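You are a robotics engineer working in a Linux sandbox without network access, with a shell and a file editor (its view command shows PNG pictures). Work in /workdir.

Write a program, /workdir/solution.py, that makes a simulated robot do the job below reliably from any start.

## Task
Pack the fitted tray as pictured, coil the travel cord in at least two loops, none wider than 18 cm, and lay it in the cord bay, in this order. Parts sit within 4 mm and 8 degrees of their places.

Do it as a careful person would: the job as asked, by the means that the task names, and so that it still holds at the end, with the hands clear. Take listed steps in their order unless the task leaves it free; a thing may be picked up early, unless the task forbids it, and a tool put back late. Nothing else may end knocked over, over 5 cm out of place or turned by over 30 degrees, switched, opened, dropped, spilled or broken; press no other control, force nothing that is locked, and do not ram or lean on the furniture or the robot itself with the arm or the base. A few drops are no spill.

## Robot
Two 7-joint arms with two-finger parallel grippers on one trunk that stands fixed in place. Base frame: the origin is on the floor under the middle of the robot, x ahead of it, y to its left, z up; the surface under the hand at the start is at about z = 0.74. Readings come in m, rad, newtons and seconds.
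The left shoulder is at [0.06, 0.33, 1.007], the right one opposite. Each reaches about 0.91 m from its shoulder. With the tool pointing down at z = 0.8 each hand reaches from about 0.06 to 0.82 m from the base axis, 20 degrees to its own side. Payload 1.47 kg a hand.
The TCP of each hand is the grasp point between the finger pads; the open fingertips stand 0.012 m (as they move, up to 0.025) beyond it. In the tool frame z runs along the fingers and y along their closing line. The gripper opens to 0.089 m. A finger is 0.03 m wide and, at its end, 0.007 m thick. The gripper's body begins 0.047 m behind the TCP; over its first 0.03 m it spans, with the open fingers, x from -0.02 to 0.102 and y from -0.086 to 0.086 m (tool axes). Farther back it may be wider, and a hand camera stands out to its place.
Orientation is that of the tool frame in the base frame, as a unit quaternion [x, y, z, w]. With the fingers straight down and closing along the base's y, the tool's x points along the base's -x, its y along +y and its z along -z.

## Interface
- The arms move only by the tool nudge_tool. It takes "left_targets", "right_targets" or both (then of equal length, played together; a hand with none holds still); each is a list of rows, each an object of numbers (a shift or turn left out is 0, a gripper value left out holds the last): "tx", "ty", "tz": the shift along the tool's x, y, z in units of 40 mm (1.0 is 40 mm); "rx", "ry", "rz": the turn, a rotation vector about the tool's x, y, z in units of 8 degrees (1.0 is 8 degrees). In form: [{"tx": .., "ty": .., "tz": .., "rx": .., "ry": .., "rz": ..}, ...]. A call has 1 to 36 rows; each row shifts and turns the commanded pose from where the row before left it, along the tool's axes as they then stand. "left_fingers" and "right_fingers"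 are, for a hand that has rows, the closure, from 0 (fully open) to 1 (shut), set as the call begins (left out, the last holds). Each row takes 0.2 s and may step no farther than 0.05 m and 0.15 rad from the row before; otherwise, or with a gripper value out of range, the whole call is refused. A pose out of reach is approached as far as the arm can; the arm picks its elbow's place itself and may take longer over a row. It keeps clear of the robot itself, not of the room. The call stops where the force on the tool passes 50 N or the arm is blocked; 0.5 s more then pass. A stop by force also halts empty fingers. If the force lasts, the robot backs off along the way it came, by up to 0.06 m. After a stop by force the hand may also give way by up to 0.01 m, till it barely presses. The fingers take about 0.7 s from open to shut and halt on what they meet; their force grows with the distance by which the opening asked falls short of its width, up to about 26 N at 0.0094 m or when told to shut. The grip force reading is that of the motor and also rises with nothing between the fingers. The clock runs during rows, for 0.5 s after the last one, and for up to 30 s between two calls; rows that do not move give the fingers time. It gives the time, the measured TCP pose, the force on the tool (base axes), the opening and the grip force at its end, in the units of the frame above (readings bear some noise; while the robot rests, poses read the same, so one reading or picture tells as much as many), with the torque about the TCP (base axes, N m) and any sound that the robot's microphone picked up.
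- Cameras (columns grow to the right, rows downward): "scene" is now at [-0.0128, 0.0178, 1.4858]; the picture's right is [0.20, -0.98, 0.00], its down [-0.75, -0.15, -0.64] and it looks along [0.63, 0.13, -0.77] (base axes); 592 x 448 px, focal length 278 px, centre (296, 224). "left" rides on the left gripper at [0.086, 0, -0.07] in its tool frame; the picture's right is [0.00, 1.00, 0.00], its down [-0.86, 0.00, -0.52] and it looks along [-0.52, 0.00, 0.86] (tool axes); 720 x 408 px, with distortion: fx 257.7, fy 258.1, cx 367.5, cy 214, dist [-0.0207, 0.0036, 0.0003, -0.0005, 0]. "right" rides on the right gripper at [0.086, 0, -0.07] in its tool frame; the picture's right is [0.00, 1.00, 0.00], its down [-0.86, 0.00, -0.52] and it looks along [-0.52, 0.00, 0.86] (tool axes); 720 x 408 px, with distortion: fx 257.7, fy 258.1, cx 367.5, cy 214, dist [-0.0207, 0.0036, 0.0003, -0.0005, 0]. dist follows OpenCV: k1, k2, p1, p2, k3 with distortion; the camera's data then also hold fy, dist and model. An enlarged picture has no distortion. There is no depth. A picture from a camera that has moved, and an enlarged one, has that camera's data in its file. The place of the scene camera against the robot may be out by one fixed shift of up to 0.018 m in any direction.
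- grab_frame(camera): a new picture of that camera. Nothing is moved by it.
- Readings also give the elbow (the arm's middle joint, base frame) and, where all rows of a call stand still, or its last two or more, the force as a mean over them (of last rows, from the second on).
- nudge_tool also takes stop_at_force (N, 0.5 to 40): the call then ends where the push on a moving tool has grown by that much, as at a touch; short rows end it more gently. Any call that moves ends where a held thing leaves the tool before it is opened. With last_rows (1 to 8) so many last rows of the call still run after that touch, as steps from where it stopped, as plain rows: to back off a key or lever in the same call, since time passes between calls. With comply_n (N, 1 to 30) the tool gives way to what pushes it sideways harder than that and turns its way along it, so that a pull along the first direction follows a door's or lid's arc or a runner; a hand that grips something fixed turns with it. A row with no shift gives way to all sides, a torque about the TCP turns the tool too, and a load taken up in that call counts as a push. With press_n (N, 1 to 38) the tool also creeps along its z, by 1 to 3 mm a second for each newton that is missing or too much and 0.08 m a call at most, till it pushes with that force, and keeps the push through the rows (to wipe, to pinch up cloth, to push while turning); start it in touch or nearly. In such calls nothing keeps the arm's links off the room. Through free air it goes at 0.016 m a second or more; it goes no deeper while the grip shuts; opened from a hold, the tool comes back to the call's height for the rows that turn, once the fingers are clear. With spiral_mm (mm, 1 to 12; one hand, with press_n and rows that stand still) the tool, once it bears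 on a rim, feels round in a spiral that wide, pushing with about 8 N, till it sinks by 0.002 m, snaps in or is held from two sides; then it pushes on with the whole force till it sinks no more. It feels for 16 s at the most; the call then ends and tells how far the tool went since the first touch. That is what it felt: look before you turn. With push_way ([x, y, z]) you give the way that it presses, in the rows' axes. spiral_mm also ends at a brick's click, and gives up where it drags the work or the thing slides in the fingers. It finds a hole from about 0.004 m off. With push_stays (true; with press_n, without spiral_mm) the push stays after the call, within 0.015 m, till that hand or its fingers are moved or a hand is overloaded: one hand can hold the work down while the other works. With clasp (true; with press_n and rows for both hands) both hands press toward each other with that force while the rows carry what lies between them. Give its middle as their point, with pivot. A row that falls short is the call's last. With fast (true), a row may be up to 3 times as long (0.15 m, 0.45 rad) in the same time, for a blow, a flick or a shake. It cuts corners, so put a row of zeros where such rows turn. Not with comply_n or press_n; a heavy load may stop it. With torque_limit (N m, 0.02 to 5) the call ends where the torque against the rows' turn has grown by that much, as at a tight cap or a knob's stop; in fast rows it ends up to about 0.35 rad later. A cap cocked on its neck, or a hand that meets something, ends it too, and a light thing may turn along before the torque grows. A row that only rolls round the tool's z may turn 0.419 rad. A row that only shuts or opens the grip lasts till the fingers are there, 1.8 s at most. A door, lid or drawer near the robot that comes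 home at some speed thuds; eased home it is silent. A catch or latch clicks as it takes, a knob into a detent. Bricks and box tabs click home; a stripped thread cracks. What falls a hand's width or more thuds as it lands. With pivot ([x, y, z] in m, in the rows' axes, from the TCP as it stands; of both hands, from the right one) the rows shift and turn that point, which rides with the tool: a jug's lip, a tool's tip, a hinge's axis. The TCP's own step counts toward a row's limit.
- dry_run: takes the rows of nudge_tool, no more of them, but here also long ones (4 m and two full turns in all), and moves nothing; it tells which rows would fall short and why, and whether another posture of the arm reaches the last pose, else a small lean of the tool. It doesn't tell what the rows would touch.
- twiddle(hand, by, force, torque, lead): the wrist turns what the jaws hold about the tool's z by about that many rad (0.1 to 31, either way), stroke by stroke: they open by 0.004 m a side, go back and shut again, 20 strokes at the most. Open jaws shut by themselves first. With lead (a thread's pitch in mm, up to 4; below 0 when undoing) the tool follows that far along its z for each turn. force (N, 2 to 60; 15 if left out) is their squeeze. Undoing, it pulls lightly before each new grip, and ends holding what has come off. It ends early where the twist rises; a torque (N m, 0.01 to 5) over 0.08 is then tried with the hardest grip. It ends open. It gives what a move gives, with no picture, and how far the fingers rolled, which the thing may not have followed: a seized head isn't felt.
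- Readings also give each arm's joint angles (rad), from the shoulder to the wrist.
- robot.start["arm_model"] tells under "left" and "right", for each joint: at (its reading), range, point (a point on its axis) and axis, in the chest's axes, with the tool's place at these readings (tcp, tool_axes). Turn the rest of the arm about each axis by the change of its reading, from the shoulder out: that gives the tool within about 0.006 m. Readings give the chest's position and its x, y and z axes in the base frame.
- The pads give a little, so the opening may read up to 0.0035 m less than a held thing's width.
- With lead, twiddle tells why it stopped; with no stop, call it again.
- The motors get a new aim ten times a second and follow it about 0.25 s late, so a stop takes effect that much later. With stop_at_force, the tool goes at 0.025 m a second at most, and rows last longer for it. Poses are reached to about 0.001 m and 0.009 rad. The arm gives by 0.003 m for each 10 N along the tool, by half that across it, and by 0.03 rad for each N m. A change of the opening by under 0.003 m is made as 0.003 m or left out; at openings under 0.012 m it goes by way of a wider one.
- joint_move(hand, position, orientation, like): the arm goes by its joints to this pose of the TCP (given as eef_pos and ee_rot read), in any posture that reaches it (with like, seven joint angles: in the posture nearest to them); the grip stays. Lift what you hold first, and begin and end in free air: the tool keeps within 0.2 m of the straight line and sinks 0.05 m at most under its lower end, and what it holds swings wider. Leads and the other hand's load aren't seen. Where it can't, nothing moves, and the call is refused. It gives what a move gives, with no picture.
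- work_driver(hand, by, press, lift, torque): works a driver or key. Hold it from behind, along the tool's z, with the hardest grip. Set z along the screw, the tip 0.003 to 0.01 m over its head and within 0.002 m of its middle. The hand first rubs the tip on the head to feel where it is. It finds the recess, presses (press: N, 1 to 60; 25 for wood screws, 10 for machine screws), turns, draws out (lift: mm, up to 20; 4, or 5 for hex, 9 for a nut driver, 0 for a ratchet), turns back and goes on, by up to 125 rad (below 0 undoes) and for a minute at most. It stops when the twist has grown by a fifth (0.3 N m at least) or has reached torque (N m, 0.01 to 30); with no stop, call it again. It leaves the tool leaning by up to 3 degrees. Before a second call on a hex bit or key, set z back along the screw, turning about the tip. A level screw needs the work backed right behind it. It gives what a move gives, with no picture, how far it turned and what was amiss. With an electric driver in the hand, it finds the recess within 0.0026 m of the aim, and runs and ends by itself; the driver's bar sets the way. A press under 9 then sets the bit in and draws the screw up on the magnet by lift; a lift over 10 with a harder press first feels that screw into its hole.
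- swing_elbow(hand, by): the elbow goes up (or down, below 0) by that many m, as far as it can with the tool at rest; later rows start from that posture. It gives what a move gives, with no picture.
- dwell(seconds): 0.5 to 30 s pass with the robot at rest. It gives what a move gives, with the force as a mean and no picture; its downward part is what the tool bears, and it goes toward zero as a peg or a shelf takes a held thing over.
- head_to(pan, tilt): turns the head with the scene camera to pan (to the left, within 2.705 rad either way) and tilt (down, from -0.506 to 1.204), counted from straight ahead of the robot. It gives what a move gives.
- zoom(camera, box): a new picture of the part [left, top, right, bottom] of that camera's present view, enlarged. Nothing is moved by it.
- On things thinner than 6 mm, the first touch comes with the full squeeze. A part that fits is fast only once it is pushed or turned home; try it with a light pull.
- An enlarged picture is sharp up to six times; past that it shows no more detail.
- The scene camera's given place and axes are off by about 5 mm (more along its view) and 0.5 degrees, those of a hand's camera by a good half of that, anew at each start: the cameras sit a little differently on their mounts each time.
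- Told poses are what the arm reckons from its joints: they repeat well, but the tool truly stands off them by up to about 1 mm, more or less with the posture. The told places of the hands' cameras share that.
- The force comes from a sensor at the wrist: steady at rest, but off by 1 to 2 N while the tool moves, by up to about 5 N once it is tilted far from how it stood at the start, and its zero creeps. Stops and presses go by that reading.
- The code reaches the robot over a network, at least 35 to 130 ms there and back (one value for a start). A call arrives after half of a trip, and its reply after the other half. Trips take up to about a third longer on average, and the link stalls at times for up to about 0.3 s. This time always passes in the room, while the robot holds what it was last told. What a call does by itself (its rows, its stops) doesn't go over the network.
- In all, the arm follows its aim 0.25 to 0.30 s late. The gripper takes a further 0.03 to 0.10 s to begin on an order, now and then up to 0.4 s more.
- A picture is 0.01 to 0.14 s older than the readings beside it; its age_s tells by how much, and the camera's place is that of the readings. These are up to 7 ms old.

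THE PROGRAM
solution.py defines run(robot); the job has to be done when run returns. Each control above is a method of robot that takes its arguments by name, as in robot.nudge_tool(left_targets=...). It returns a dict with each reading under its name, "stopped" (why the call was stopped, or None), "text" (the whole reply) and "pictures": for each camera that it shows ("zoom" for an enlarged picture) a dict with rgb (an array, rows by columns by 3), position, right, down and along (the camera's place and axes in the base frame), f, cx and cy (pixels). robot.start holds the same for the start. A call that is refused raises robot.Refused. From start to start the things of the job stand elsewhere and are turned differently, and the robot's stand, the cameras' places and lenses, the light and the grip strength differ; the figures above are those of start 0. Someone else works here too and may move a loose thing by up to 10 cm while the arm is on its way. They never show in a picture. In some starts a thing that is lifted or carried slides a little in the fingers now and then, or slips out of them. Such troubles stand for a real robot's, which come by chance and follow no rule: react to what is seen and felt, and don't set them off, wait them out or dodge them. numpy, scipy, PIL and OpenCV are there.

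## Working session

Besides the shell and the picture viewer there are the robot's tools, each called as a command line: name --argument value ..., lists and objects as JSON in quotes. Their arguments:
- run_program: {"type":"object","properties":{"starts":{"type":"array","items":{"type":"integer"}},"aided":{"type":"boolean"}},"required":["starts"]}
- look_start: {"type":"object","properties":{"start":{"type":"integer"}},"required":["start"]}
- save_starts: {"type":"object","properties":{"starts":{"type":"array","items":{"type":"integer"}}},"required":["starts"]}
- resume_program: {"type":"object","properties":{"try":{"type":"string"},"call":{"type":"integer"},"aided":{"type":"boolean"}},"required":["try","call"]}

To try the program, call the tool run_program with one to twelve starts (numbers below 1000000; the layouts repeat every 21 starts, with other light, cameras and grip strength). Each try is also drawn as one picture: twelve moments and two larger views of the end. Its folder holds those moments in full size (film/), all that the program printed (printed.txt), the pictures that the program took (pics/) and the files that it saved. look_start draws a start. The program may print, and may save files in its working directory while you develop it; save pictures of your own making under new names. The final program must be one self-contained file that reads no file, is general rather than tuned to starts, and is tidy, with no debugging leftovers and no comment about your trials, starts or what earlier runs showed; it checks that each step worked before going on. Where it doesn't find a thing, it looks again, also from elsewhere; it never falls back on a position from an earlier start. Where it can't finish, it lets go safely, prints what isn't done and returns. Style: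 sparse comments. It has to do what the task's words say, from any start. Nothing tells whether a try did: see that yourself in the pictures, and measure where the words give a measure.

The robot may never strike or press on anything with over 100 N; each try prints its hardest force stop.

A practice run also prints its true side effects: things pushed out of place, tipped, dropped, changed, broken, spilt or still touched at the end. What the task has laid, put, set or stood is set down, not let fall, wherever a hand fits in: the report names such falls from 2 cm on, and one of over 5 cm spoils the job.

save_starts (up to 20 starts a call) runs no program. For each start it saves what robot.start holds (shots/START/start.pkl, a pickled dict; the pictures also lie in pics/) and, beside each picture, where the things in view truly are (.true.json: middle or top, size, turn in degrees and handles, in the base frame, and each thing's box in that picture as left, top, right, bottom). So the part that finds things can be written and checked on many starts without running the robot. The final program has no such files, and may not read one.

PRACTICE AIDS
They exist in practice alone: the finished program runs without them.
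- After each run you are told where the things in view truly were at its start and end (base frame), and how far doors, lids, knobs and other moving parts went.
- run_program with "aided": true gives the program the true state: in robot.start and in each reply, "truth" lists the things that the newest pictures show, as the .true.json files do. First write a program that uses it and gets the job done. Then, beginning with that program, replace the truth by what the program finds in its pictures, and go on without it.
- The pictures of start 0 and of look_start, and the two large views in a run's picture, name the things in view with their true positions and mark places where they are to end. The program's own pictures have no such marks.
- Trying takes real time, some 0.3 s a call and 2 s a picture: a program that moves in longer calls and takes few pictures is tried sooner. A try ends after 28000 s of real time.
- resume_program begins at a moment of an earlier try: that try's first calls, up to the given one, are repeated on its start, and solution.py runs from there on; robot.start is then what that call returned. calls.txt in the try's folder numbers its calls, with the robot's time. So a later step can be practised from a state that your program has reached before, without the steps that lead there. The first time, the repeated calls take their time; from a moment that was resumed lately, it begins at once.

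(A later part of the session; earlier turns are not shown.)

View /tmp/a.png

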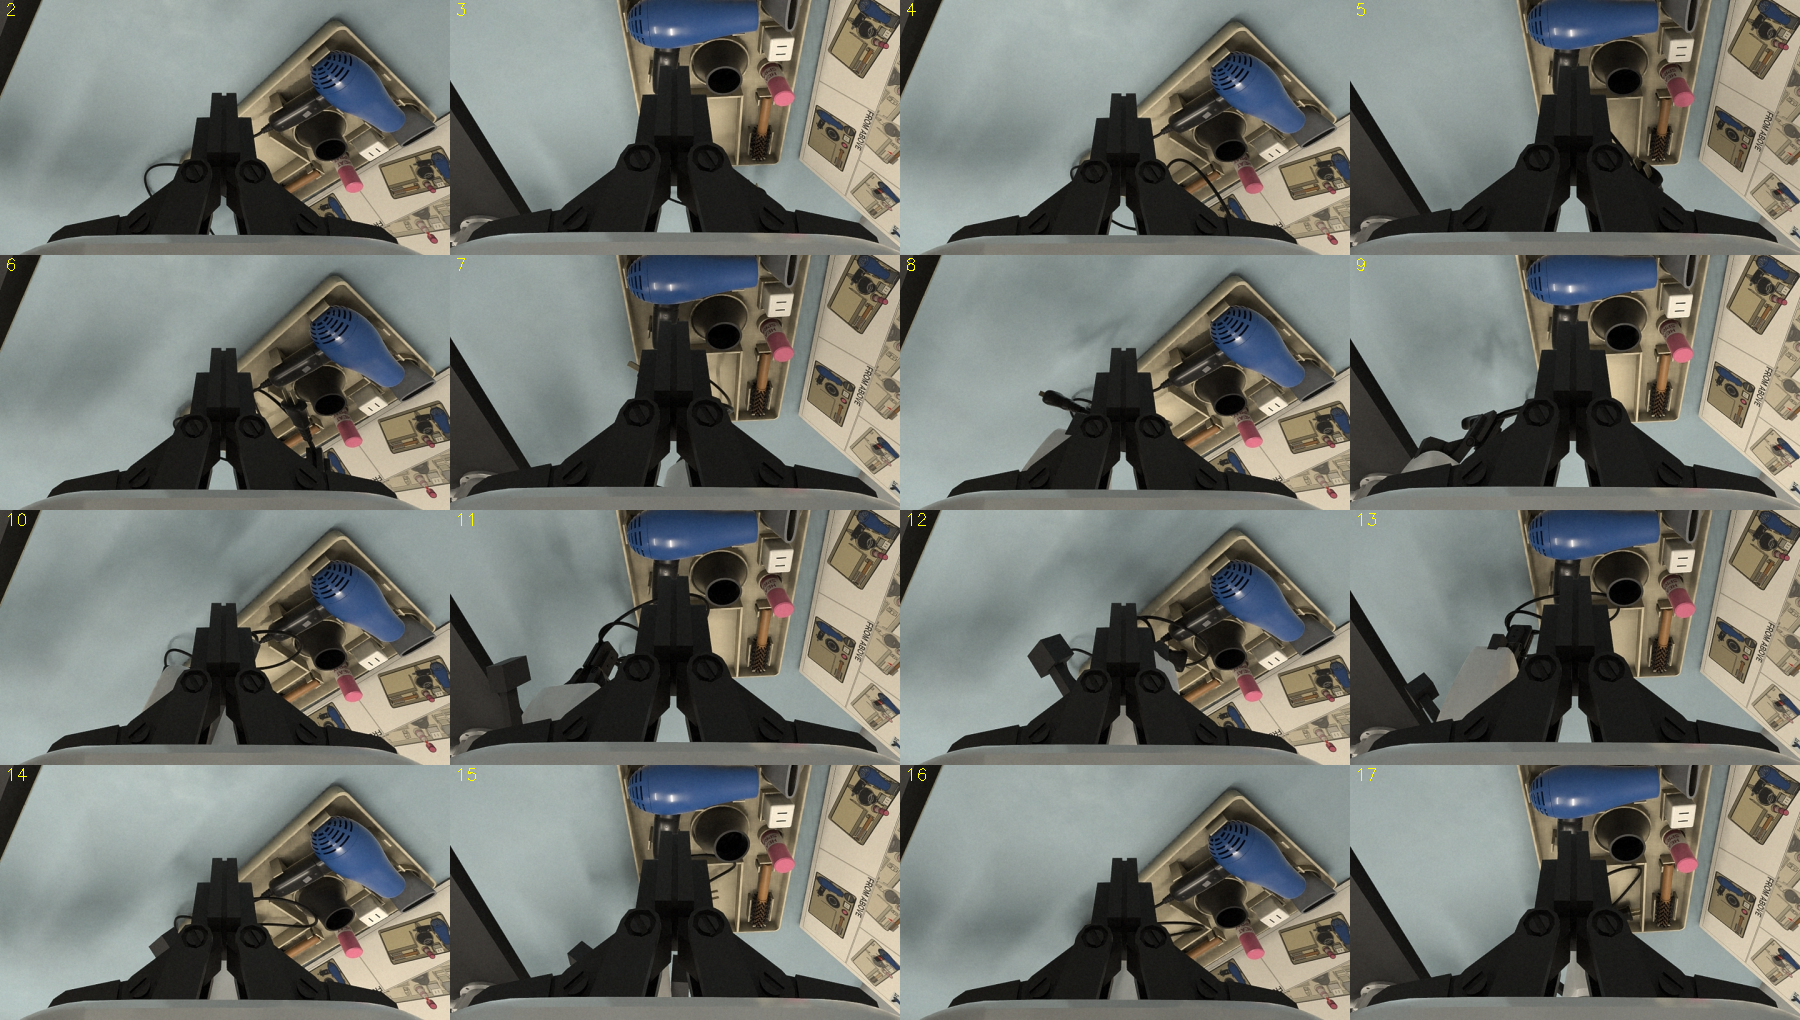

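```bash
cd /workdir && ls && wc -l dev/src/*.py && cat dev/mk.sh && cat dev/shim.py
```

```text
MUJOCO_LOG.TXT
__pycache__
dev
pics
runs
shots
solution.py
start0
tab.py
   62 dev/src/00_head.py
  150 dev/src/10_arm.py
   81 dev/src/20_view.py
   43 dev/src/30_fit.py
  112 dev/src/35_tray.py
  103 dev/src/40_parts.py
  136 dev/src/45_find.py
  115 dev/src/50_room.py
   86 dev/src/55_move.py
  135 dev/src/57_look.py
  251 dev/src/58_pack.py
   60 dev/src/60_trace.py
  188 dev/src/62_coil.py
 1522 total
#!/bin/sh
cd /workdir; cat dev/src/*.py dev/shim.py "$@" > solution.py; python3 -m py_compile solution.py
import pickle
def shim(robot):
    if 'arm_model' not in robot.start:
        r = robot.dwell(seconds=0.5); robot.start.update({k: v for k, v in r.items() if k != 'pictures'})
        robot.start['chest position'] = [0, 0, 0]; robot.start['chest axes'] = np.eye(3); robot.start['arm_model'] = {}
        for h, g in (('left', 1), ('right', -1)):
            y = .33 * g
            robot.start['arm_model'][h] = dict(at=[0] * 7, range=[[-3.05433, 3.05433], [-2.02458, 2.05949], [-3.05433, 3.05433], [-0.05236, 3.15905], [-3.05433, 3.05433], [-1.65806, 3.10669], [-3.05433, 3.05433]],
                 point=[[.06, y, 1.007], [.06, y, 1.007], [.06, y, 1.3], [.1125, y, 1.3], [.035, y, 1.6425], [.035, y, 1.6425], [-.041, y, 1.7395]],
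                 axis=[[0, 0, -g], [0, 1., 0]] * 3 + [[0, 0, -g]], tcp=[-.041, y, 1.8893], tool_axes=np.diag([-1., -1, 1]))
SAVED = []; TAG = ['']
_init = View.__init__
def _keep(self, picture, tcp, gap, mount, tint=None):
    _init(self, picture, tcp, gap, mount, tint); self.n = len(SAVED)
    SAVED.append(dict(picture, tcp=tcp, gap=gap, mount=np.array(mount), tint=tint, tag=TAG[0]))
View.__init__ = _keep
def dump(): pickle.dump(SAVED, open('pics.pkl', 'wb'))
CAL0 = {'left': np.array([-2.0, 0.8, -8.1, 0.7, -0.3, 2.3]) / 1000, 'right': np.array([-3.2, -0.4, 3.5, -0.3, -0.9, -4.3]) / 1000}
np.set_printoptions(precision=4, suppress=True, linewidth=200)
def log(*a): print(*[np.round(x, 4 if np.abs(x).max() < 1.0 else 1) if isinstance(x, np.ndarray) and x.size else x[:18] + '..' + x[30:75] if isinstance(x, str) and x.startswith('stopped') else x for x in a], f'#{len(SAVED)}', file=open('log.txt', 'a'), flush=True)
```

```bash
cd /workdir && cat dev/src/62_coil.py && cat dev/src/60_trace.py
```

```text
# ---------------------------------------------------------------- coiling the cord

# The cord is springy, so no twist may stay in it. Its plug is first led round to lie across it; this ring is
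# then pinched shut and turned once more round on its way into the bay, which makes the second loop.
# Keys of a stroke: x, y in the tray's frame, z, the heading of the cord in the grip, and the hand's lean along x and y.
STRETCH = vec((-0.225, -0.66, 1.0, -80), (-0.175, -0.61, 0.90, -60), (-0.005, -0.45, 0.80, 10), (0.055, -0.40, 0.79, 40))
AROUND = vec((0.095, -0.36, 0.80, 60), (0.055, -0.23, 0.82, 130), (-0.065, -0.18, 0.83, 200), (-0.145, -0.22, 0.81, 250),
             (-0.22, -0.225, 0.795, 262), (-0.285, -0.262, 0.785, 262))
RAISED = vec(-0.205, -0.30, 0.88, -85, 0, 0)
UNFLIPPED = vec(-0.105, -0.28, 0.90, 75, 0, 0)
WINDING = vec((0.068, -0.187, 0.893, 100, 0.5, 8.5), (0.038, -0.042, 0.946, 105, 1, 17), (-0.026, 0.012, 0.90, 152, 10, 10.5),
              (-0.177, -0.016, 0.892, 221, 19, 4), (-0.143, -0.002, 0.835, 362, 8, -2.5), (-0.052, -0.151, 0.777, 350, -3.5, -9))
PINCH_AT, TAIL = 0.64, 0.063  # from the dryer to the crossing, and from there to the plug
PLUG_GRIP = TABLE + 0.026
OVER_CORD = [((-0.205, -0.36, 0.38), (-0.205, -0.36), 90), ((-0.005, -0.16, 0.38), (-0.105, -0.13), 90),
             ((-0.275, -0.16, 0.38), (-0.205, -0.11), 90), ((-0.175, -0.01, 0.38), (-0.175, 0.02), 90)]
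Crossing = collections.namedtuple("Crossing", "first tail point heading angle")


def headings(cord):
    return np.degrees(np.unwrap(heading(np.gradient(cord, axis=0))))


def crossing(cord):
    """Where the cord's end lies across it, or None."""
    fine = resample(cord, 0.002)
    s, angle = np.linspace(0, CORD_LENGTH, len(fine)), headings(fine)
    apart = np.linalg.norm(fine[:, None, :2] - fine[:, :2], axis=2)
    apart[(s[:, None] > s - 0.25) | (s < 0.8) | (s[:, None] < 0.35)] = 1
    i, j = np.unravel_index(apart.argmin(), apart.shape)
    between = angle[i] - angle[j] + 360
    if apart[i, j] < 0.004 and 10 < between < 130:
        return Crossing(s[i], CORD_LENGTH - s[j], (fine[i] + fine[j]) / 2, angle[i] - between / 2, between)
    return None


def leaned(hand, p, R):
    """The same attitude, tipped outward as far as the arm needs to reach the point."""
    way, angle = outward(hand, p), np.radians(np.arange(0, 45, 0.5))
    far, high = (p - hand.chain.shoulder) @ way, p[2] - hand.chain.shoulder[2]
    wrist = np.hypot(far - 0.247 * np.sin(angle) - 0.076 * np.cos(angle), high + 0.247 * np.cos(angle) - 0.076 * np.sin(angle))
    more = angle[(wrist < 0.638).argmax()] - np.arcsin(R[:, 2] @ way)
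    return turn(max(more, 0) * np.clip((far - 0.55) / 0.07, 0, 1) * np.cross(way, UP)) @ R


class Coiler(Packer):
    """Coils the cord with the right hand; back tells whether the tool's x points back along the cord."""

    def pose(self, key, back):
        x, y, z, course, lean_x, lean_y = np.r_[key, np.zeros(6 - len(key))]
        p = from_tray(self.room.tray, vec(x, y, z))
        R = yawed(self.room.tray[2]) @ turn(np.radians([lean_y, -lean_x, 0])) @ aim(np.radians(course - 180 * back))
        return p, leaned(self.right, p, R)

    def key(self, point, course):
        return np.r_[to_tray(self.room.tray, point), course - np.degrees(self.room.tray[2])]

    def stroke(self, keys, back):
        keys, poses = [np.r_[key, np.zeros(6 - len(key))] for key in keys], []
        for a, b in zip(keys, keys[1:]):
            n = int(max(np.linalg.norm(b[:3] - a[:3]) / 0.022, abs(b[3] - a[3]) / 7)) + 1
            poses += [self.pose(key, back) for key in np.linspace(a, b, n + 1)[1:]]
        stop = self.right.follow(poses)
        log("stroke", stop, keys[-1][:4], (self.right.p - poses[-1][0]) * 1000, np.degrees(np.linalg.norm(rotvec(self.right.R.T @ poses[-1][1]))).round(1), self.right.read("joint angles").round(2), self.right.gap)  #D
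        return stop

    def trace(self, stops=OVER_CORD):
        """The cord's line and the plug's pose."""
        self.right.fingers(0)
        views = self.tour(self.right, self.room.tray, stops)
        dryer = self.room.parts["dryer"]
        cord, support = trace_cord(views, moved(dryer, vec(0.054, 0, 0) + 0.136 * HANDLE_WAY), dryer[:3, :3] @ HANDLE_WAY,
                                   self.room.tray * [1, 1, 0])
        plug, score = self.find_plug(views, cord[-1])
        log("trace", support.mean().round(2), support.min().round(2), "end", to_tray(self.room.tray, cord[-1]), headings(cord)[-1].round(), "plug", to_tray(self.room.tray, plug[:3, 3]), np.degrees(heading(plug[:3, 0])).round(), round(score, 2), *[np.array([x]).ravel() for x in crossing(cord) or ()]); np.save(f"trace_{TAG[0]}.npy", cord)  #D
        return cord, plug

    def find_plug(self, views, near):
        spots = near * [1, 1, 0] + box_points(*[np.arange(-0.06, 0.06, 0.004)] * 2, [TABLE])
        spots[self.room.on_tray(spots), 2] = FLOOR
        return find("plug", views, spots)

    def take_plug(self, plug, course, back):
        """Grip the plug, which points about along course; gives the key of the grip."""
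        hand = self.right
        for height in (HOVER, 0):
            course += np.degrees(wrap(heading(plug[:3, 0]) - np.radians(course)))
            key = self.key(vec(*(plug[:3, 3] - 0.006 * plug[:3, 0])[:2], plug[2, 3] + 0.017), course)
            p, R = self.pose(key, back)
            if height:
                self.go(hand, p + height * UP, R)
                hand.fingers(0.05)
                fit, score = best_fit("plug", [plug], [hand.look(plug[:3, 3], 0.16)], vec(0.004, 0.004, 0, 0, 0, 0.1), (5, 3, 2, 1.5))
                log("plug", (fit - plug)[:3, 3] * 1000, round(score, 2))  #D
                if score < 0.25:
                    raise Trouble("the plug has been moved")
                plug = fit
        hand.move(p + 0.025 * UP, R)
        if hand.move(p, R, stop_at_force=6) or not 0.02 < hand.fingers(0) < 0.033:
            self.release(hand, 0.05)
            raise Trouble("the grip on the plug is wrong")
        return key

    def lead(self, plug, course, keys, back):
        """Take the plug through the keys and set it down under the last; gives about where it lies."""
        hand = self.right
        first = self.take_plug(plug, course, back)
        last = vec(*keys[-1][:2], PLUG_GRIP + 0.0005, keys[-1][3])
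        self.stroke([first, first + vec(0, 0, 0.025, 0), *keys, last], back)
        if hand.gap < 0.015:
            hand.move(hand.p + HOVER * UP)
            raise Trouble("the plug slipped out of the fingers")
        for gap in (0.029, 0.033, 0.04, 0.05, 0.065):
            hand.fingers(gap)
        hand.move(hand.p + 0.025 * UP, step=0.004)
        hand.move(hand.p + 0.05 * UP)

    def make_loop(self):
        TAG[0] = "a"  #D
        cord, plug = self.trace()
        self.lead(plug, headings(cord)[-1], STRETCH, False)
        TAG[0] = "b"  #D
        self.right.fingers(0)
        spot = from_tray(self.room.tray, STRETCH[-1, :3])
        plug, score = self.find_plug(self.tour(self.right, spot, ROUND, 0.25), spot)
        log("plug", to_tray(self.room.tray, plug[:3, 3]), np.degrees(heading(plug[:3, 0])).round(), round(score, 2))  #D
        self.lead(plug, STRETCH[-1, 3], AROUND, True)

    def adjust_loop(self):
        """Shift the plug till the crossing is where it should be."""
        for i in range(4):
            TAG[0] = f"c{i}"  #D
            cord, plug = self.trace()
            cross = crossing(cord)
            if cross and abs(cross.first - PINCH_AT) < 0.014 and abs(cross.tail - TAIL) < 0.021:
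                return cross
            course = headings(cord)[-1]
            course += np.degrees(wrap(heading(plug[:3, 0]) - np.radians(course)))
            shift = (cord[round(PINCH_AT / CORD_STEP)] - cord[round((CORD_LENGTH - TAIL) / CORD_STEP)]) * [1, 1, 0]
            log("shift", shift)  #D
            self.lead(plug, course, [self.key(plug[:3, 3] - 0.006 * plug[:3, 0] + shift + 0.035 * UP, course)], True)
        raise Trouble("the cord does not stay in a loop")

    def pinch(self, cross):
        """Grip both strands at the crossing, with the wrist flipped so that it can turn on afterwards."""
        hand, gaps = self.right, (0.072, 0.062, 0.053, 0.044, 0.034, 0.024, 0.014, 0)
        key = self.key(vec(*cross.point[:2], TABLE + tip_depth(gaps[0])), cross.heading)
        p, R = self.pose(key, True)
        q, _ = hand.chain.inverse(p + 0.16 * UP, R @ yawed(np.pi))
        q[0, 4:6] = 2.9, -q[0, 5]
        hand.jump(p + 0.16 * UP, R, hand.chain.inverse(p + 0.16 * UP, R, q, 100, 0.35)[0][0])
        hand.fingers(gaps[0])
        hand.move(p + 0.03 * UP, R)
        hand.look(cross.point, 0.12)  #D
        hand.move(p + 0.008 * UP, R)
        hand.move(p - 0.004 * UP, R, step=0.001, stop_at_force=3)
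        log("touch", (hand.p - p) * 1000)  #D
        ground = hand.p[2] - tip_depth(hand.gap)
        for gap in gaps[1:]:
            hand.move(vec(*p[:2], ground + tip_depth(max(gap, 0.005)) + 0.0002), R, right_fingers=1 - gap / FULL_GAP)
        for _ in range(4):
            hand.fingers(0)
            log("pinch", hand.gap, hand.read("gripper_force"))  #D
            if hand.read("gripper_force") > 20:
                break
            hand.fingers(hand.gap + 0.0032)
        hand.look(cross.point, 0.08)  #D
        key[2] = hand.p[2]
        return key

    def swap_wrist(self, p, R, q):
        """Go over to another posture of the wrist in small steps, the TCP on a straight line."""
        hand = self.right
        start, angles = hand.p, hand.read("joint angles")
        for u in np.linspace(0, 1, 11)[1:]:
            step = angles + u * (q - angles)
            for _ in range(10):
                tcp, tool, points, axes = hand.chain.forward(step)
                step[[0, 1, 3]] += np.linalg.solve(np.cross(axes[0], tcp[0] - points[0])[[0, 1, 3]].T, start + u * (p - start) - tcp[0])
            hand.jump(tcp[0], tool[0], step)

    def wind(self, cross):
        hand = self.right
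        key = self.pinch(cross)
        self.stroke([key, key + vec(0, 0, 0.04, 0), RAISED], True)
        p, R = self.pose(UNFLIPPED, True)
        self.swap_wrist(p, R, hand.chain.inverse(p, R)[0][0])
        self.stroke([UNFLIPPED, *WINDING], True)
# ---------------------------------------------------------------- tracing the cord

CORD_LENGTH = 1.10
CORD_STEP = 0.01


def cord_evidence(view):
    """Per pixel: 1 on thin black lines, about a half where it cannot be told, else 0."""
    grey = view.rgb.mean(2)
    width = view.f * 0.005 / max(view.p[2] - FLOOR, 0.1)
    ground = cv2.morphologyEx(grey, cv2.MORPH_CLOSE, disc(2.2 * width))
    level = np.median(grey)
    black = np.clip((0.72 - grey / level) / 0.36, 0, 1)
    thin = np.clip((0.85 - grey / (ground + 1)) / 0.45, 0, 1)
    evidence = black * np.maximum(thin, 0.45)
    evidence[view.gripper()] = 0.45
    return cv2.GaussianBlur(evidence.astype(np.float32), (0, 0), 0.25 * width)


def trace_cord(views, root, way, tray, beam=250):
    """The cord's middle line from its root on, by a beam search over all views; with its support."""
    maps = [cord_evidence(view) for view in views]
    widths = [view.f * 0.0035 / (view.p[2] - FLOOR) for view in views]
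    bends = np.array(list(itertools.product(np.arange(-4, 5) * 0.09, np.arange(-2, 3) * 0.11)))
    shifts = np.array(list(itertools.product(*[np.arange(-3, 4) * 0.002] * 3)))
    paths = (root + shifts)[:, None]
    angles = np.tile([heading(way), np.arcsin(way[2])], (len(paths), 1))
    last, cost, support = np.zeros((len(paths), 2)), 2e4 * (shifts ** 2).sum(1), np.zeros((len(paths), 0))
    for _ in range(int(round(CORD_LENGTH / CORD_STEP))):
        a = angles[:, None] + bends
        step = CORD_STEP * np.stack([np.cos(a[..., 0]) * np.cos(a[..., 1]),
                                     np.sin(a[..., 0]) * np.cos(a[..., 1]), np.sin(a[..., 1])], -1)
        ends = paths[:, -1, None] + step
        seen = np.array([sample(m, v.project(np.stack([ends, ends - step / 2])), 0.45).mean(0)
                         for m, v in zip(maps, views)])
        lowest = np.where((np.abs(ends - tray)[..., :2] < [0.125, 0.188]).all(-1), FLOOR, TABLE)
        height = ends[..., 2] - lowest - 0.0025
        prior = (cost[:, None] + 2.0 * (bends ** 2).sum(1) + 2.0 * ((bends - last[:, None]) ** 2).sum(-1)
                 + 0.5 * np.abs(height) + 150 * np.maximum(-0.002 - height, 0))
        picks = np.argsort((prior + 2 * (1 - seen.mean(0))).ravel())[:8 * beam]
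        cells = np.c_[ends.reshape(-1, 3)[picks] / [0.002, 0.002, 0.003], a.reshape(-1, 2)[picks] / 0.15]
        picks = picks[np.sort(np.unique(cells.round() @ 1009.0 ** np.arange(5), return_index=True)[1])]
        i, j = np.unravel_index(picks[:3 * beam], prior.shape)
        seen = seen[:, i, j]
        if paths.shape[1] > 12:
            for k, view in enumerate(views):  # pixels that the path already explains count less
                old, new = view.project(paths[:, :-10]), view.project(ends[i, j])[:, None]
                n = np.arange(len(i))
                near = np.clip(((old[i] - new) ** 2).sum(-1).argmin(1), 1, old.shape[1] - 2)
                along, off = unit(old[i, near + 1] - old[i, near - 1]), new[:, 0] - old[i, near]
                off -= along * np.clip((off * along).sum(1), -2 * widths[k], 2 * widths[k])[:, None]
                seen[k, n] *= np.clip(np.linalg.norm(off, axis=1) / widths[k], 0.5, 1)
        total = prior[i, j] + 2 * (1 - seen.mean(0))
        keep = np.argsort(total)[:beam]
        i, j, cost = i[keep], j[keep], total[keep]
        paths, angles, last = np.concatenate([paths[i], ends[i, j, None]], 1), a[i, j], bends[j]
        support = np.c_[support[i], seen.mean(0)[keep]]
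    return paths[0], support[0]
```

```bash
cd /workdir && cat dev/src/00_head.py dev/src/10_arm.py dev/src/20_view.py dev/src/30_fit.py
```

```text
"""Pack the fitted tray as its leaflet shows, then coil the travel cord into the cord bay."""
import collections
import itertools

import cv2
import numpy as np
from scipy.ndimage import gaussian_filter1d, maximum_filter1d
from scipy.optimize import least_squares
from scipy.spatial import cKDTree
from scipy.spatial.transform import Rotation as Rot

TABLE = 0.74
FLOOR = TABLE + 0.005
RIM = TABLE + 0.0288
UP = np.array([0.0, 0.0, 1.0])
FULL_GAP = 0.0889


class Trouble(Exception):
    """A step did not work out and may be tried again."""


def vec(*values):
    return np.array(values, float)


def unit(v):
    return v / (np.linalg.norm(v, axis=-1, keepdims=True) + 1e-12)


def turn(rotvec):
    return Rot.from_rotvec(rotvec).as_matrix()


def yawed(angle):
    return turn(np.multiply.outer(angle, UP))


def rotvec(R):
    return Rot.from_matrix(R).as_rotvec()


def heading(v):
    return np.arctan2(v[..., 1], v[..., 0])


def wrap(angle, period=2 * np.pi):
    return (angle + period / 2) % period - period / 2


def resample(line, step):
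    """Evenly spaced points along a line of points."""
    length = np.r_[0, np.linalg.norm(np.diff(line[:, :3], axis=0), axis=1).cumsum()]
    s = np.linspace(0, length[-1], int(length[-1] / step) + 2)
    return np.array([np.interp(s, length, column) for column in line.T]).T


def aim(yaw=0.0, pitch=0.0, roll=0.0):
    """Fingers down, tipped toward the heading yaw by pitch; at roll 0 the camera leads."""
    return Rot.from_euler("ZYZ", [yaw, -pitch, roll]).as_matrix() @ np.diag([1.0, -1.0, -1.0])


# ---------------------------------------------------------------- arms

def tip_depth(gap):
    """How far the fingertips stand beyond the TCP at this opening."""
    return np.sqrt(0.055 ** 2 - (gap / 2 - 0.009) ** 2) - 0.03004


class Chain:
    """Kinematics of one arm, for many postures at once."""

    def __init__(self, start, side):
        model = start["arm_model"][side]
        origin, axes = np.array(start["chest position"]), np.array(start["chest axes"])
        self.at = np.array(model["at"])
        self.low, self.high = np.array(model["range"]).T
        self.points = origin + np.array(model["point"]) @ axes
        self.axes = unit(np.array(model["axis"]) @ axes)
        self.tcp = origin + np.array(model["tcp"]) @ axes
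        self.tool = turn(rotvec((np.array(model["tool_axes"]) @ axes).T))
        self.cross = np.array([np.cross(np.eye(3), a) for a in self.axes])
        self.shoulder = self.points[0]

    def forward(self, q):
        q = np.atleast_2d(q)
        R, t = np.tile(np.eye(3), (len(q), 1, 1)), np.zeros((len(q), 3))
        points, axes = np.zeros((2, len(q), 7, 3))
        for i, K in enumerate(self.cross):
            points[:, i], axes[:, i] = R @ self.points[i] + t, R @ self.axes[i]
            d = (q[:, i] - self.at[i])[:, None, None]
            R = R @ (np.eye(3) + np.sin(d) * K + (1 - np.cos(d)) * (K @ K))
            t = points[:, i] - R @ self.points[i]
        return R @ self.tcp + t, R @ self.tool, points, axes

    def near_enough(self, p, R):
        """A quick test that leaves out poses far beyond the arm's reach."""
        return np.linalg.norm(p - 0.247 * R[:, :, 2] - self.shoulder, axis=1) < 0.73

    def inverse(self, p, R, q=None, steps=40, swivel=0.0):
        """Joint angles with the elbow high, and how far they miss the pose."""
        p, R = np.atleast_2d(p), np.reshape(R, (-1, 3, 3))
        if q is None:
            q = np.tile([0, 0.3, 0, 1.5, 0, 1.3, 0], (len(p), 1))
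            q[:, 0] = np.sign(self.axes[0, 2]) * heading(p - self.shoulder)
            _, Q, _, axes = self.forward(q)
            Q = turn(np.cross(Q[:, :, 2], R[:, :, 2])) @ Q
            sine = (np.cross(Q[:, :, 0], R[:, :, 0]) * R[:, :, 2]).sum(1) * (axes[:, 6, 2] * -1).round()
            q[:, 6] = np.arctan2(sine, (Q[:, :, 0] * R[:, :, 0]).sum(1))
        q = np.array(np.broadcast_to(q, (len(p), 7)))
        for i in range(steps):
            t, Q, points, axes = self.forward(q)
            miss = np.c_[p - t, 0.3 * rotvec(R @ Q.transpose(0, 2, 1))]
            Jt = np.concatenate([np.cross(axes, t[:, None] - points), 0.3 * axes], 2)
            J = Jt.transpose(0, 2, 1)
            wish = np.zeros_like(q)
            wish[:, 2] = 0.3 * (swivel - q[:, 2]) * (i < steps - 8)
            rest = miss[..., None] - J @ wish[..., None]
            step = wish + (Jt @ np.linalg.solve(J @ Jt + 4e-4 * np.eye(6), rest))[..., 0]
            step *= np.minimum(1, 0.4 / (np.abs(step).max(1, keepdims=True) + 1e-9))
            q = np.clip(q + step, self.low + 0.05, self.high - 0.05)
        return q, np.linalg.norm(miss, axis=1)


class Link:
    """The robot together with its newest readings."""

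    def __init__(self, robot):
        self.robot, self.reading = robot, dict(robot.start)

    def call(self, control, **arguments):
        try:
            reply = getattr(self.robot, control)(**arguments)
        except self.robot.Refused as refusal:
            raise Trouble(f"{control} was refused: {refusal}") from None
        self.reading.update(reply)
        return reply


class Hand:
    def __init__(self, link, side):
        self.link, self.side = link, side
        self.chain = Chain(link.reading, side)
        self.mount, self.tint = np.zeros(6), None

    def read(self, name):
        return np.array(self.link.reading[f"{self.side}_{name}"], float)

    @property
    def p(self):
        return self.read("eef_pos")

    @property
    def R(self):
        return Rot.from_quat(self.read("ee_rot")).as_matrix()

    @property
    def gap(self):
        return float(self.read("finger_gap"))

    def rows(self, poses, step=0.035):
        p, R, rows = self.p, self.R, []
        for q, Q in poses:
            spin = rotvec(R.T @ Q)
            n = max(1, int(np.ceil(max(np.linalg.norm(q - p) / step, np.linalg.norm(spin) / 0.135))))
            for i in range(n):
                values = np.r_[(q - p) @ R @ turn(spin * i / n) / 0.04, np.degrees(spin) / 8] / n
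                rows.append(dict(zip(("tx", "ty", "tz", "rx", "ry", "rz"), values.tolist())))
            p, R = q, Q
        return rows

    def follow(self, poses, step=0.035, **options):
        """Move through the poses; gives the reason if the move was stopped."""
        rows = self.rows(poses, step)
        for i in range(0, len(rows), 36):
            reply = self.link.call("nudge_tool", **{f"{self.side}_targets": rows[i:i + 36]}, **options)
            if reply["stopped"]:
                return reply["stopped"]
        return None

    def move(self, p, R=None, step=0.035, **options):
        return self.follow([(np.array(p, float), self.R if R is None else R)], step, **options)

    def jump(self, p, R, like=None):
        """Go to a pose in free air by the joints."""
        if like is None:
            q, miss = self.chain.inverse(p, R)
            if miss[0] > 0.002:
                raise Trouble("a pose is out of reach")
            like = q[0]
        reply = self.link.call("joint_move", hand=self.side, position=np.array(p, float).tolist(),
                               orientation=Rot.from_matrix(R).as_quat().tolist(), like=like.tolist())
        if reply["stopped"]:
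            raise Trouble(f"the {self.side} arm was stopped: {reply['stopped']}")

    def fingers(self, gap):
        closure = float(np.clip(1 - gap / FULL_GAP, 0, 1))
        self.link.call("nudge_tool", **{f"{self.side}_targets": [{}], f"{self.side}_fingers": closure})
        return self.gap

    def look(self, point=None, size=0.1):
        """An undistorted picture: the whole view, or enlarged round a point."""
        box = [0, 0, 720, 408]
        if point is not None:
            c = ((point - self.p) @ self.R - CAMERA_AT) @ CAMERA_AXES
            half = np.clip(129 * size / c[2], 34, 204) * vec(720 / 408, 1)
            middle = np.clip(vec(367, 214) + 258 * c[:2] / c[2], half, vec(720, 408) - half)
            box = np.r_[middle - half, middle + half].round().astype(int).tolist()
        picture = self.link.call("zoom", camera=self.side, box=box)["pictures"]["zoom"]
        return View(picture, self.p, self.gap, self.mount, self.tint)


# ---------------------------------------------------------------- pictures

CAMERA_AT = vec(0.086, 0, -0.07)
CAMERA_AXES = turn(rotvec(np.array([[0, 1, 0], [-0.8565, 0, -0.5161], [-0.5161, 0, 0.8565]]).T))


def box_points(x, y, z):
    return np.array(list(itertools.product(x, y, z)), float)


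def gripper_pieces(gap):
    """Convex pieces that cover the gripper, in tool axes."""
    tip, half = tip_depth(gap), gap / 2
    pieces = [box_points((-0.02, 0.03), (-0.06, 0.06), (-0.065, -0.047))]
    for sign in (-1, 1):
        pad = box_points((-0.016, 0.016), (half - 0.001, half + 0.008), (tip - 0.045, tip + 0.001))
        back = box_points((-0.016, 0.016), (half, half + 0.017), (tip - 0.045, tip - 0.02))
        lever = box_points((-0.016, 0.018), (0.005, half * 0.6 + 0.055), (-0.06, -0.05))
        pieces += [np.r_[pad, back] * [1, sign, 1], np.r_[back[::2], lever] * [1, sign, 1]]
    return pieces


class View:
    """A picture of a hand camera with its place; mount is that hand's correction."""

    def __init__(self, picture, tcp, gap, mount, tint=None):
        self.rgb = cv2.GaussianBlur(np.asarray(picture["rgb"], np.float32), (0, 0), 0.7)
        self.f, self.centre = picture["f"], vec(picture["cx"], picture["cy"]) - 0.5
        self.told = turn(rotvec(np.array([picture["right"], picture["down"], picture["along"]]).T))
        self.tcp, self.gap, self.tool = tcp, gap, self.told @ CAMERA_AXES.T
        self.tint, self.paints = tint, None
        self.place(mount)

    def place(self, mount):
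        self.p = self.tcp + self.tool @ CAMERA_AT + self.told @ mount[:3]
        self.axes = self.told @ turn(mount[3:])

    def project(self, X):
        c = (X - self.p) @ self.axes
        return self.centre + self.f * c[..., :2] / np.maximum(c[..., 2:], 1e-3)

    def scale(self, X):
        """Pixels per metre at this point."""
        return self.f / np.linalg.norm(X - self.p)

    def on_plane(self, uv, z):
        ray = np.concatenate([(uv - self.centre) / self.f, np.ones_like(uv[..., :1])], -1) @ self.axes.T
        return self.p + ray * (z - self.p[2]) / np.minimum(ray[..., 2:], -1e-3)

    def cover(self, pieces):
        mask = np.zeros(self.rgb.shape[:2], np.uint8)
        for piece in pieces:
            hull = cv2.convexHull(np.clip(self.project(piece), -2e4, 2e4).astype(np.float32))
            cv2.fillConvexPoly(mask, (hull * 8).round().astype(np.int32), 1, shift=3)
        return mask > 0

    def gripper(self):
        return self.cover([self.tcp + piece @ self.tool.T for piece in gripper_pieces(self.gap)])


def sample(image, uv, outside=np.nan):
    """Interpolated values of an image at any array of pixel places."""
    flat = np.asarray(uv, np.float32).reshape(-1, 2)
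    grid = np.r_[flat, np.zeros((-len(flat) % 1024, 2), np.float32)].reshape(-1, 1024, 2)
    values = cv2.remap(image, grid, None, cv2.INTER_LINEAR, borderMode=cv2.BORDER_CONSTANT,
                       borderValue=(outside,) * 4)
    return values.reshape(-1, *image.shape[2:])[:len(flat)].reshape(*uv.shape[:-1], *image.shape[2:])


def disc(radius):
    return cv2.getStructuringElement(cv2.MORPH_ELLIPSE, (2 * int(round(radius)) + 1,) * 2)


def viewpoint(eye, target, facing=0.0):
    """The tool pose at which its camera looks from eye at target, the picture's top toward facing."""
    along = unit(target - eye)
    right = unit(np.cross(along, yawed(facing)[:, 0] + 0.3 * UP))
    R = np.array([right, np.cross(along, right), along]).T @ CAMERA_AXES.T
    return eye - R @ CAMERA_AT, R


# ---------------------------------------------------------------- fitting models to edges

def find_edges(image, uv, normals, reach, falling=False):
    """Distance along each normal to the nearest clear edge (bright to dark if falling), else NaN."""
    steps = np.arange(-reach - 1, reach + 1.1, 0.5)
    profile = sample(image, uv[:, None] + steps[:, None] * normals[:, None])
    slope = profile[:, :-2] - profile[:, 2:]
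    slope = slope if falling else np.linalg.norm(slope, axis=2) / 1.7
    hidden, slope = np.isnan(slope).any(1), np.nan_to_num(slope)
    peaks = np.where((slope[:, 1:-1] >= slope[:, :-2]) & (slope[:, 1:-1] >= slope[:, 2:]), slope[:, 1:-1], 0)
    i = (np.sqrt(peaks.clip(0)) * np.exp(-0.5 * (steps[2:-2] / reach) ** 2)).argmax(1)
    a, b, c = (slope[np.arange(len(uv)), i + k] for k in range(3))
    offset = steps[i + 2] + 0.25 * np.clip((a - c) / (a - 2 * b + c - 1e-9), -1, 1)
    return np.where((peaks[np.arange(len(uv)), i] > 2) & ~hidden, offset, np.nan)


def settle(guess, spread, gather, reaches):
    """Robust fit; gather(x, reach) finds edges and gives their distances as a function of x.

    Gives the parameters and the share of the visible edge points that agree with them."""
    guess, spread = np.array(guess, float), np.array(spread, float)
    x, error = guess, np.zeros(0)
    for reach in reaches:
        distances = gather(x, reach)
        error = distances(x)
        J = np.array([distances(x + 1e-5 * e) - error for e in np.eye(len(x))]).T / 1e-5
        found, step = ~np.isnan(error), np.zeros(len(x))
        J, r = J[found], error[found]
        for scale in np.geomspace(reach, max(0.5, reach / 6), 6):
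            w = 0.3 / (1 + ((r + J @ step) / scale) ** 2) / max(1, reach / 3) ** 2
            step = -np.linalg.solve((J.T * w) @ J + np.diag(spread ** -2), J.T @ (w * r) + (x - guess) / spread ** 2)
        x = x + step
        error[found] += J @ step
    return x, (np.abs(error) < 1.2).sum() / max(len(error), 30)


def masked(view, pieces=()):
    """The picture with the gripper and these pieces blanked out."""
    image = view.rgb.copy()
    image[view.gripper() | view.cover(pieces)] = np.nan
    return image
```

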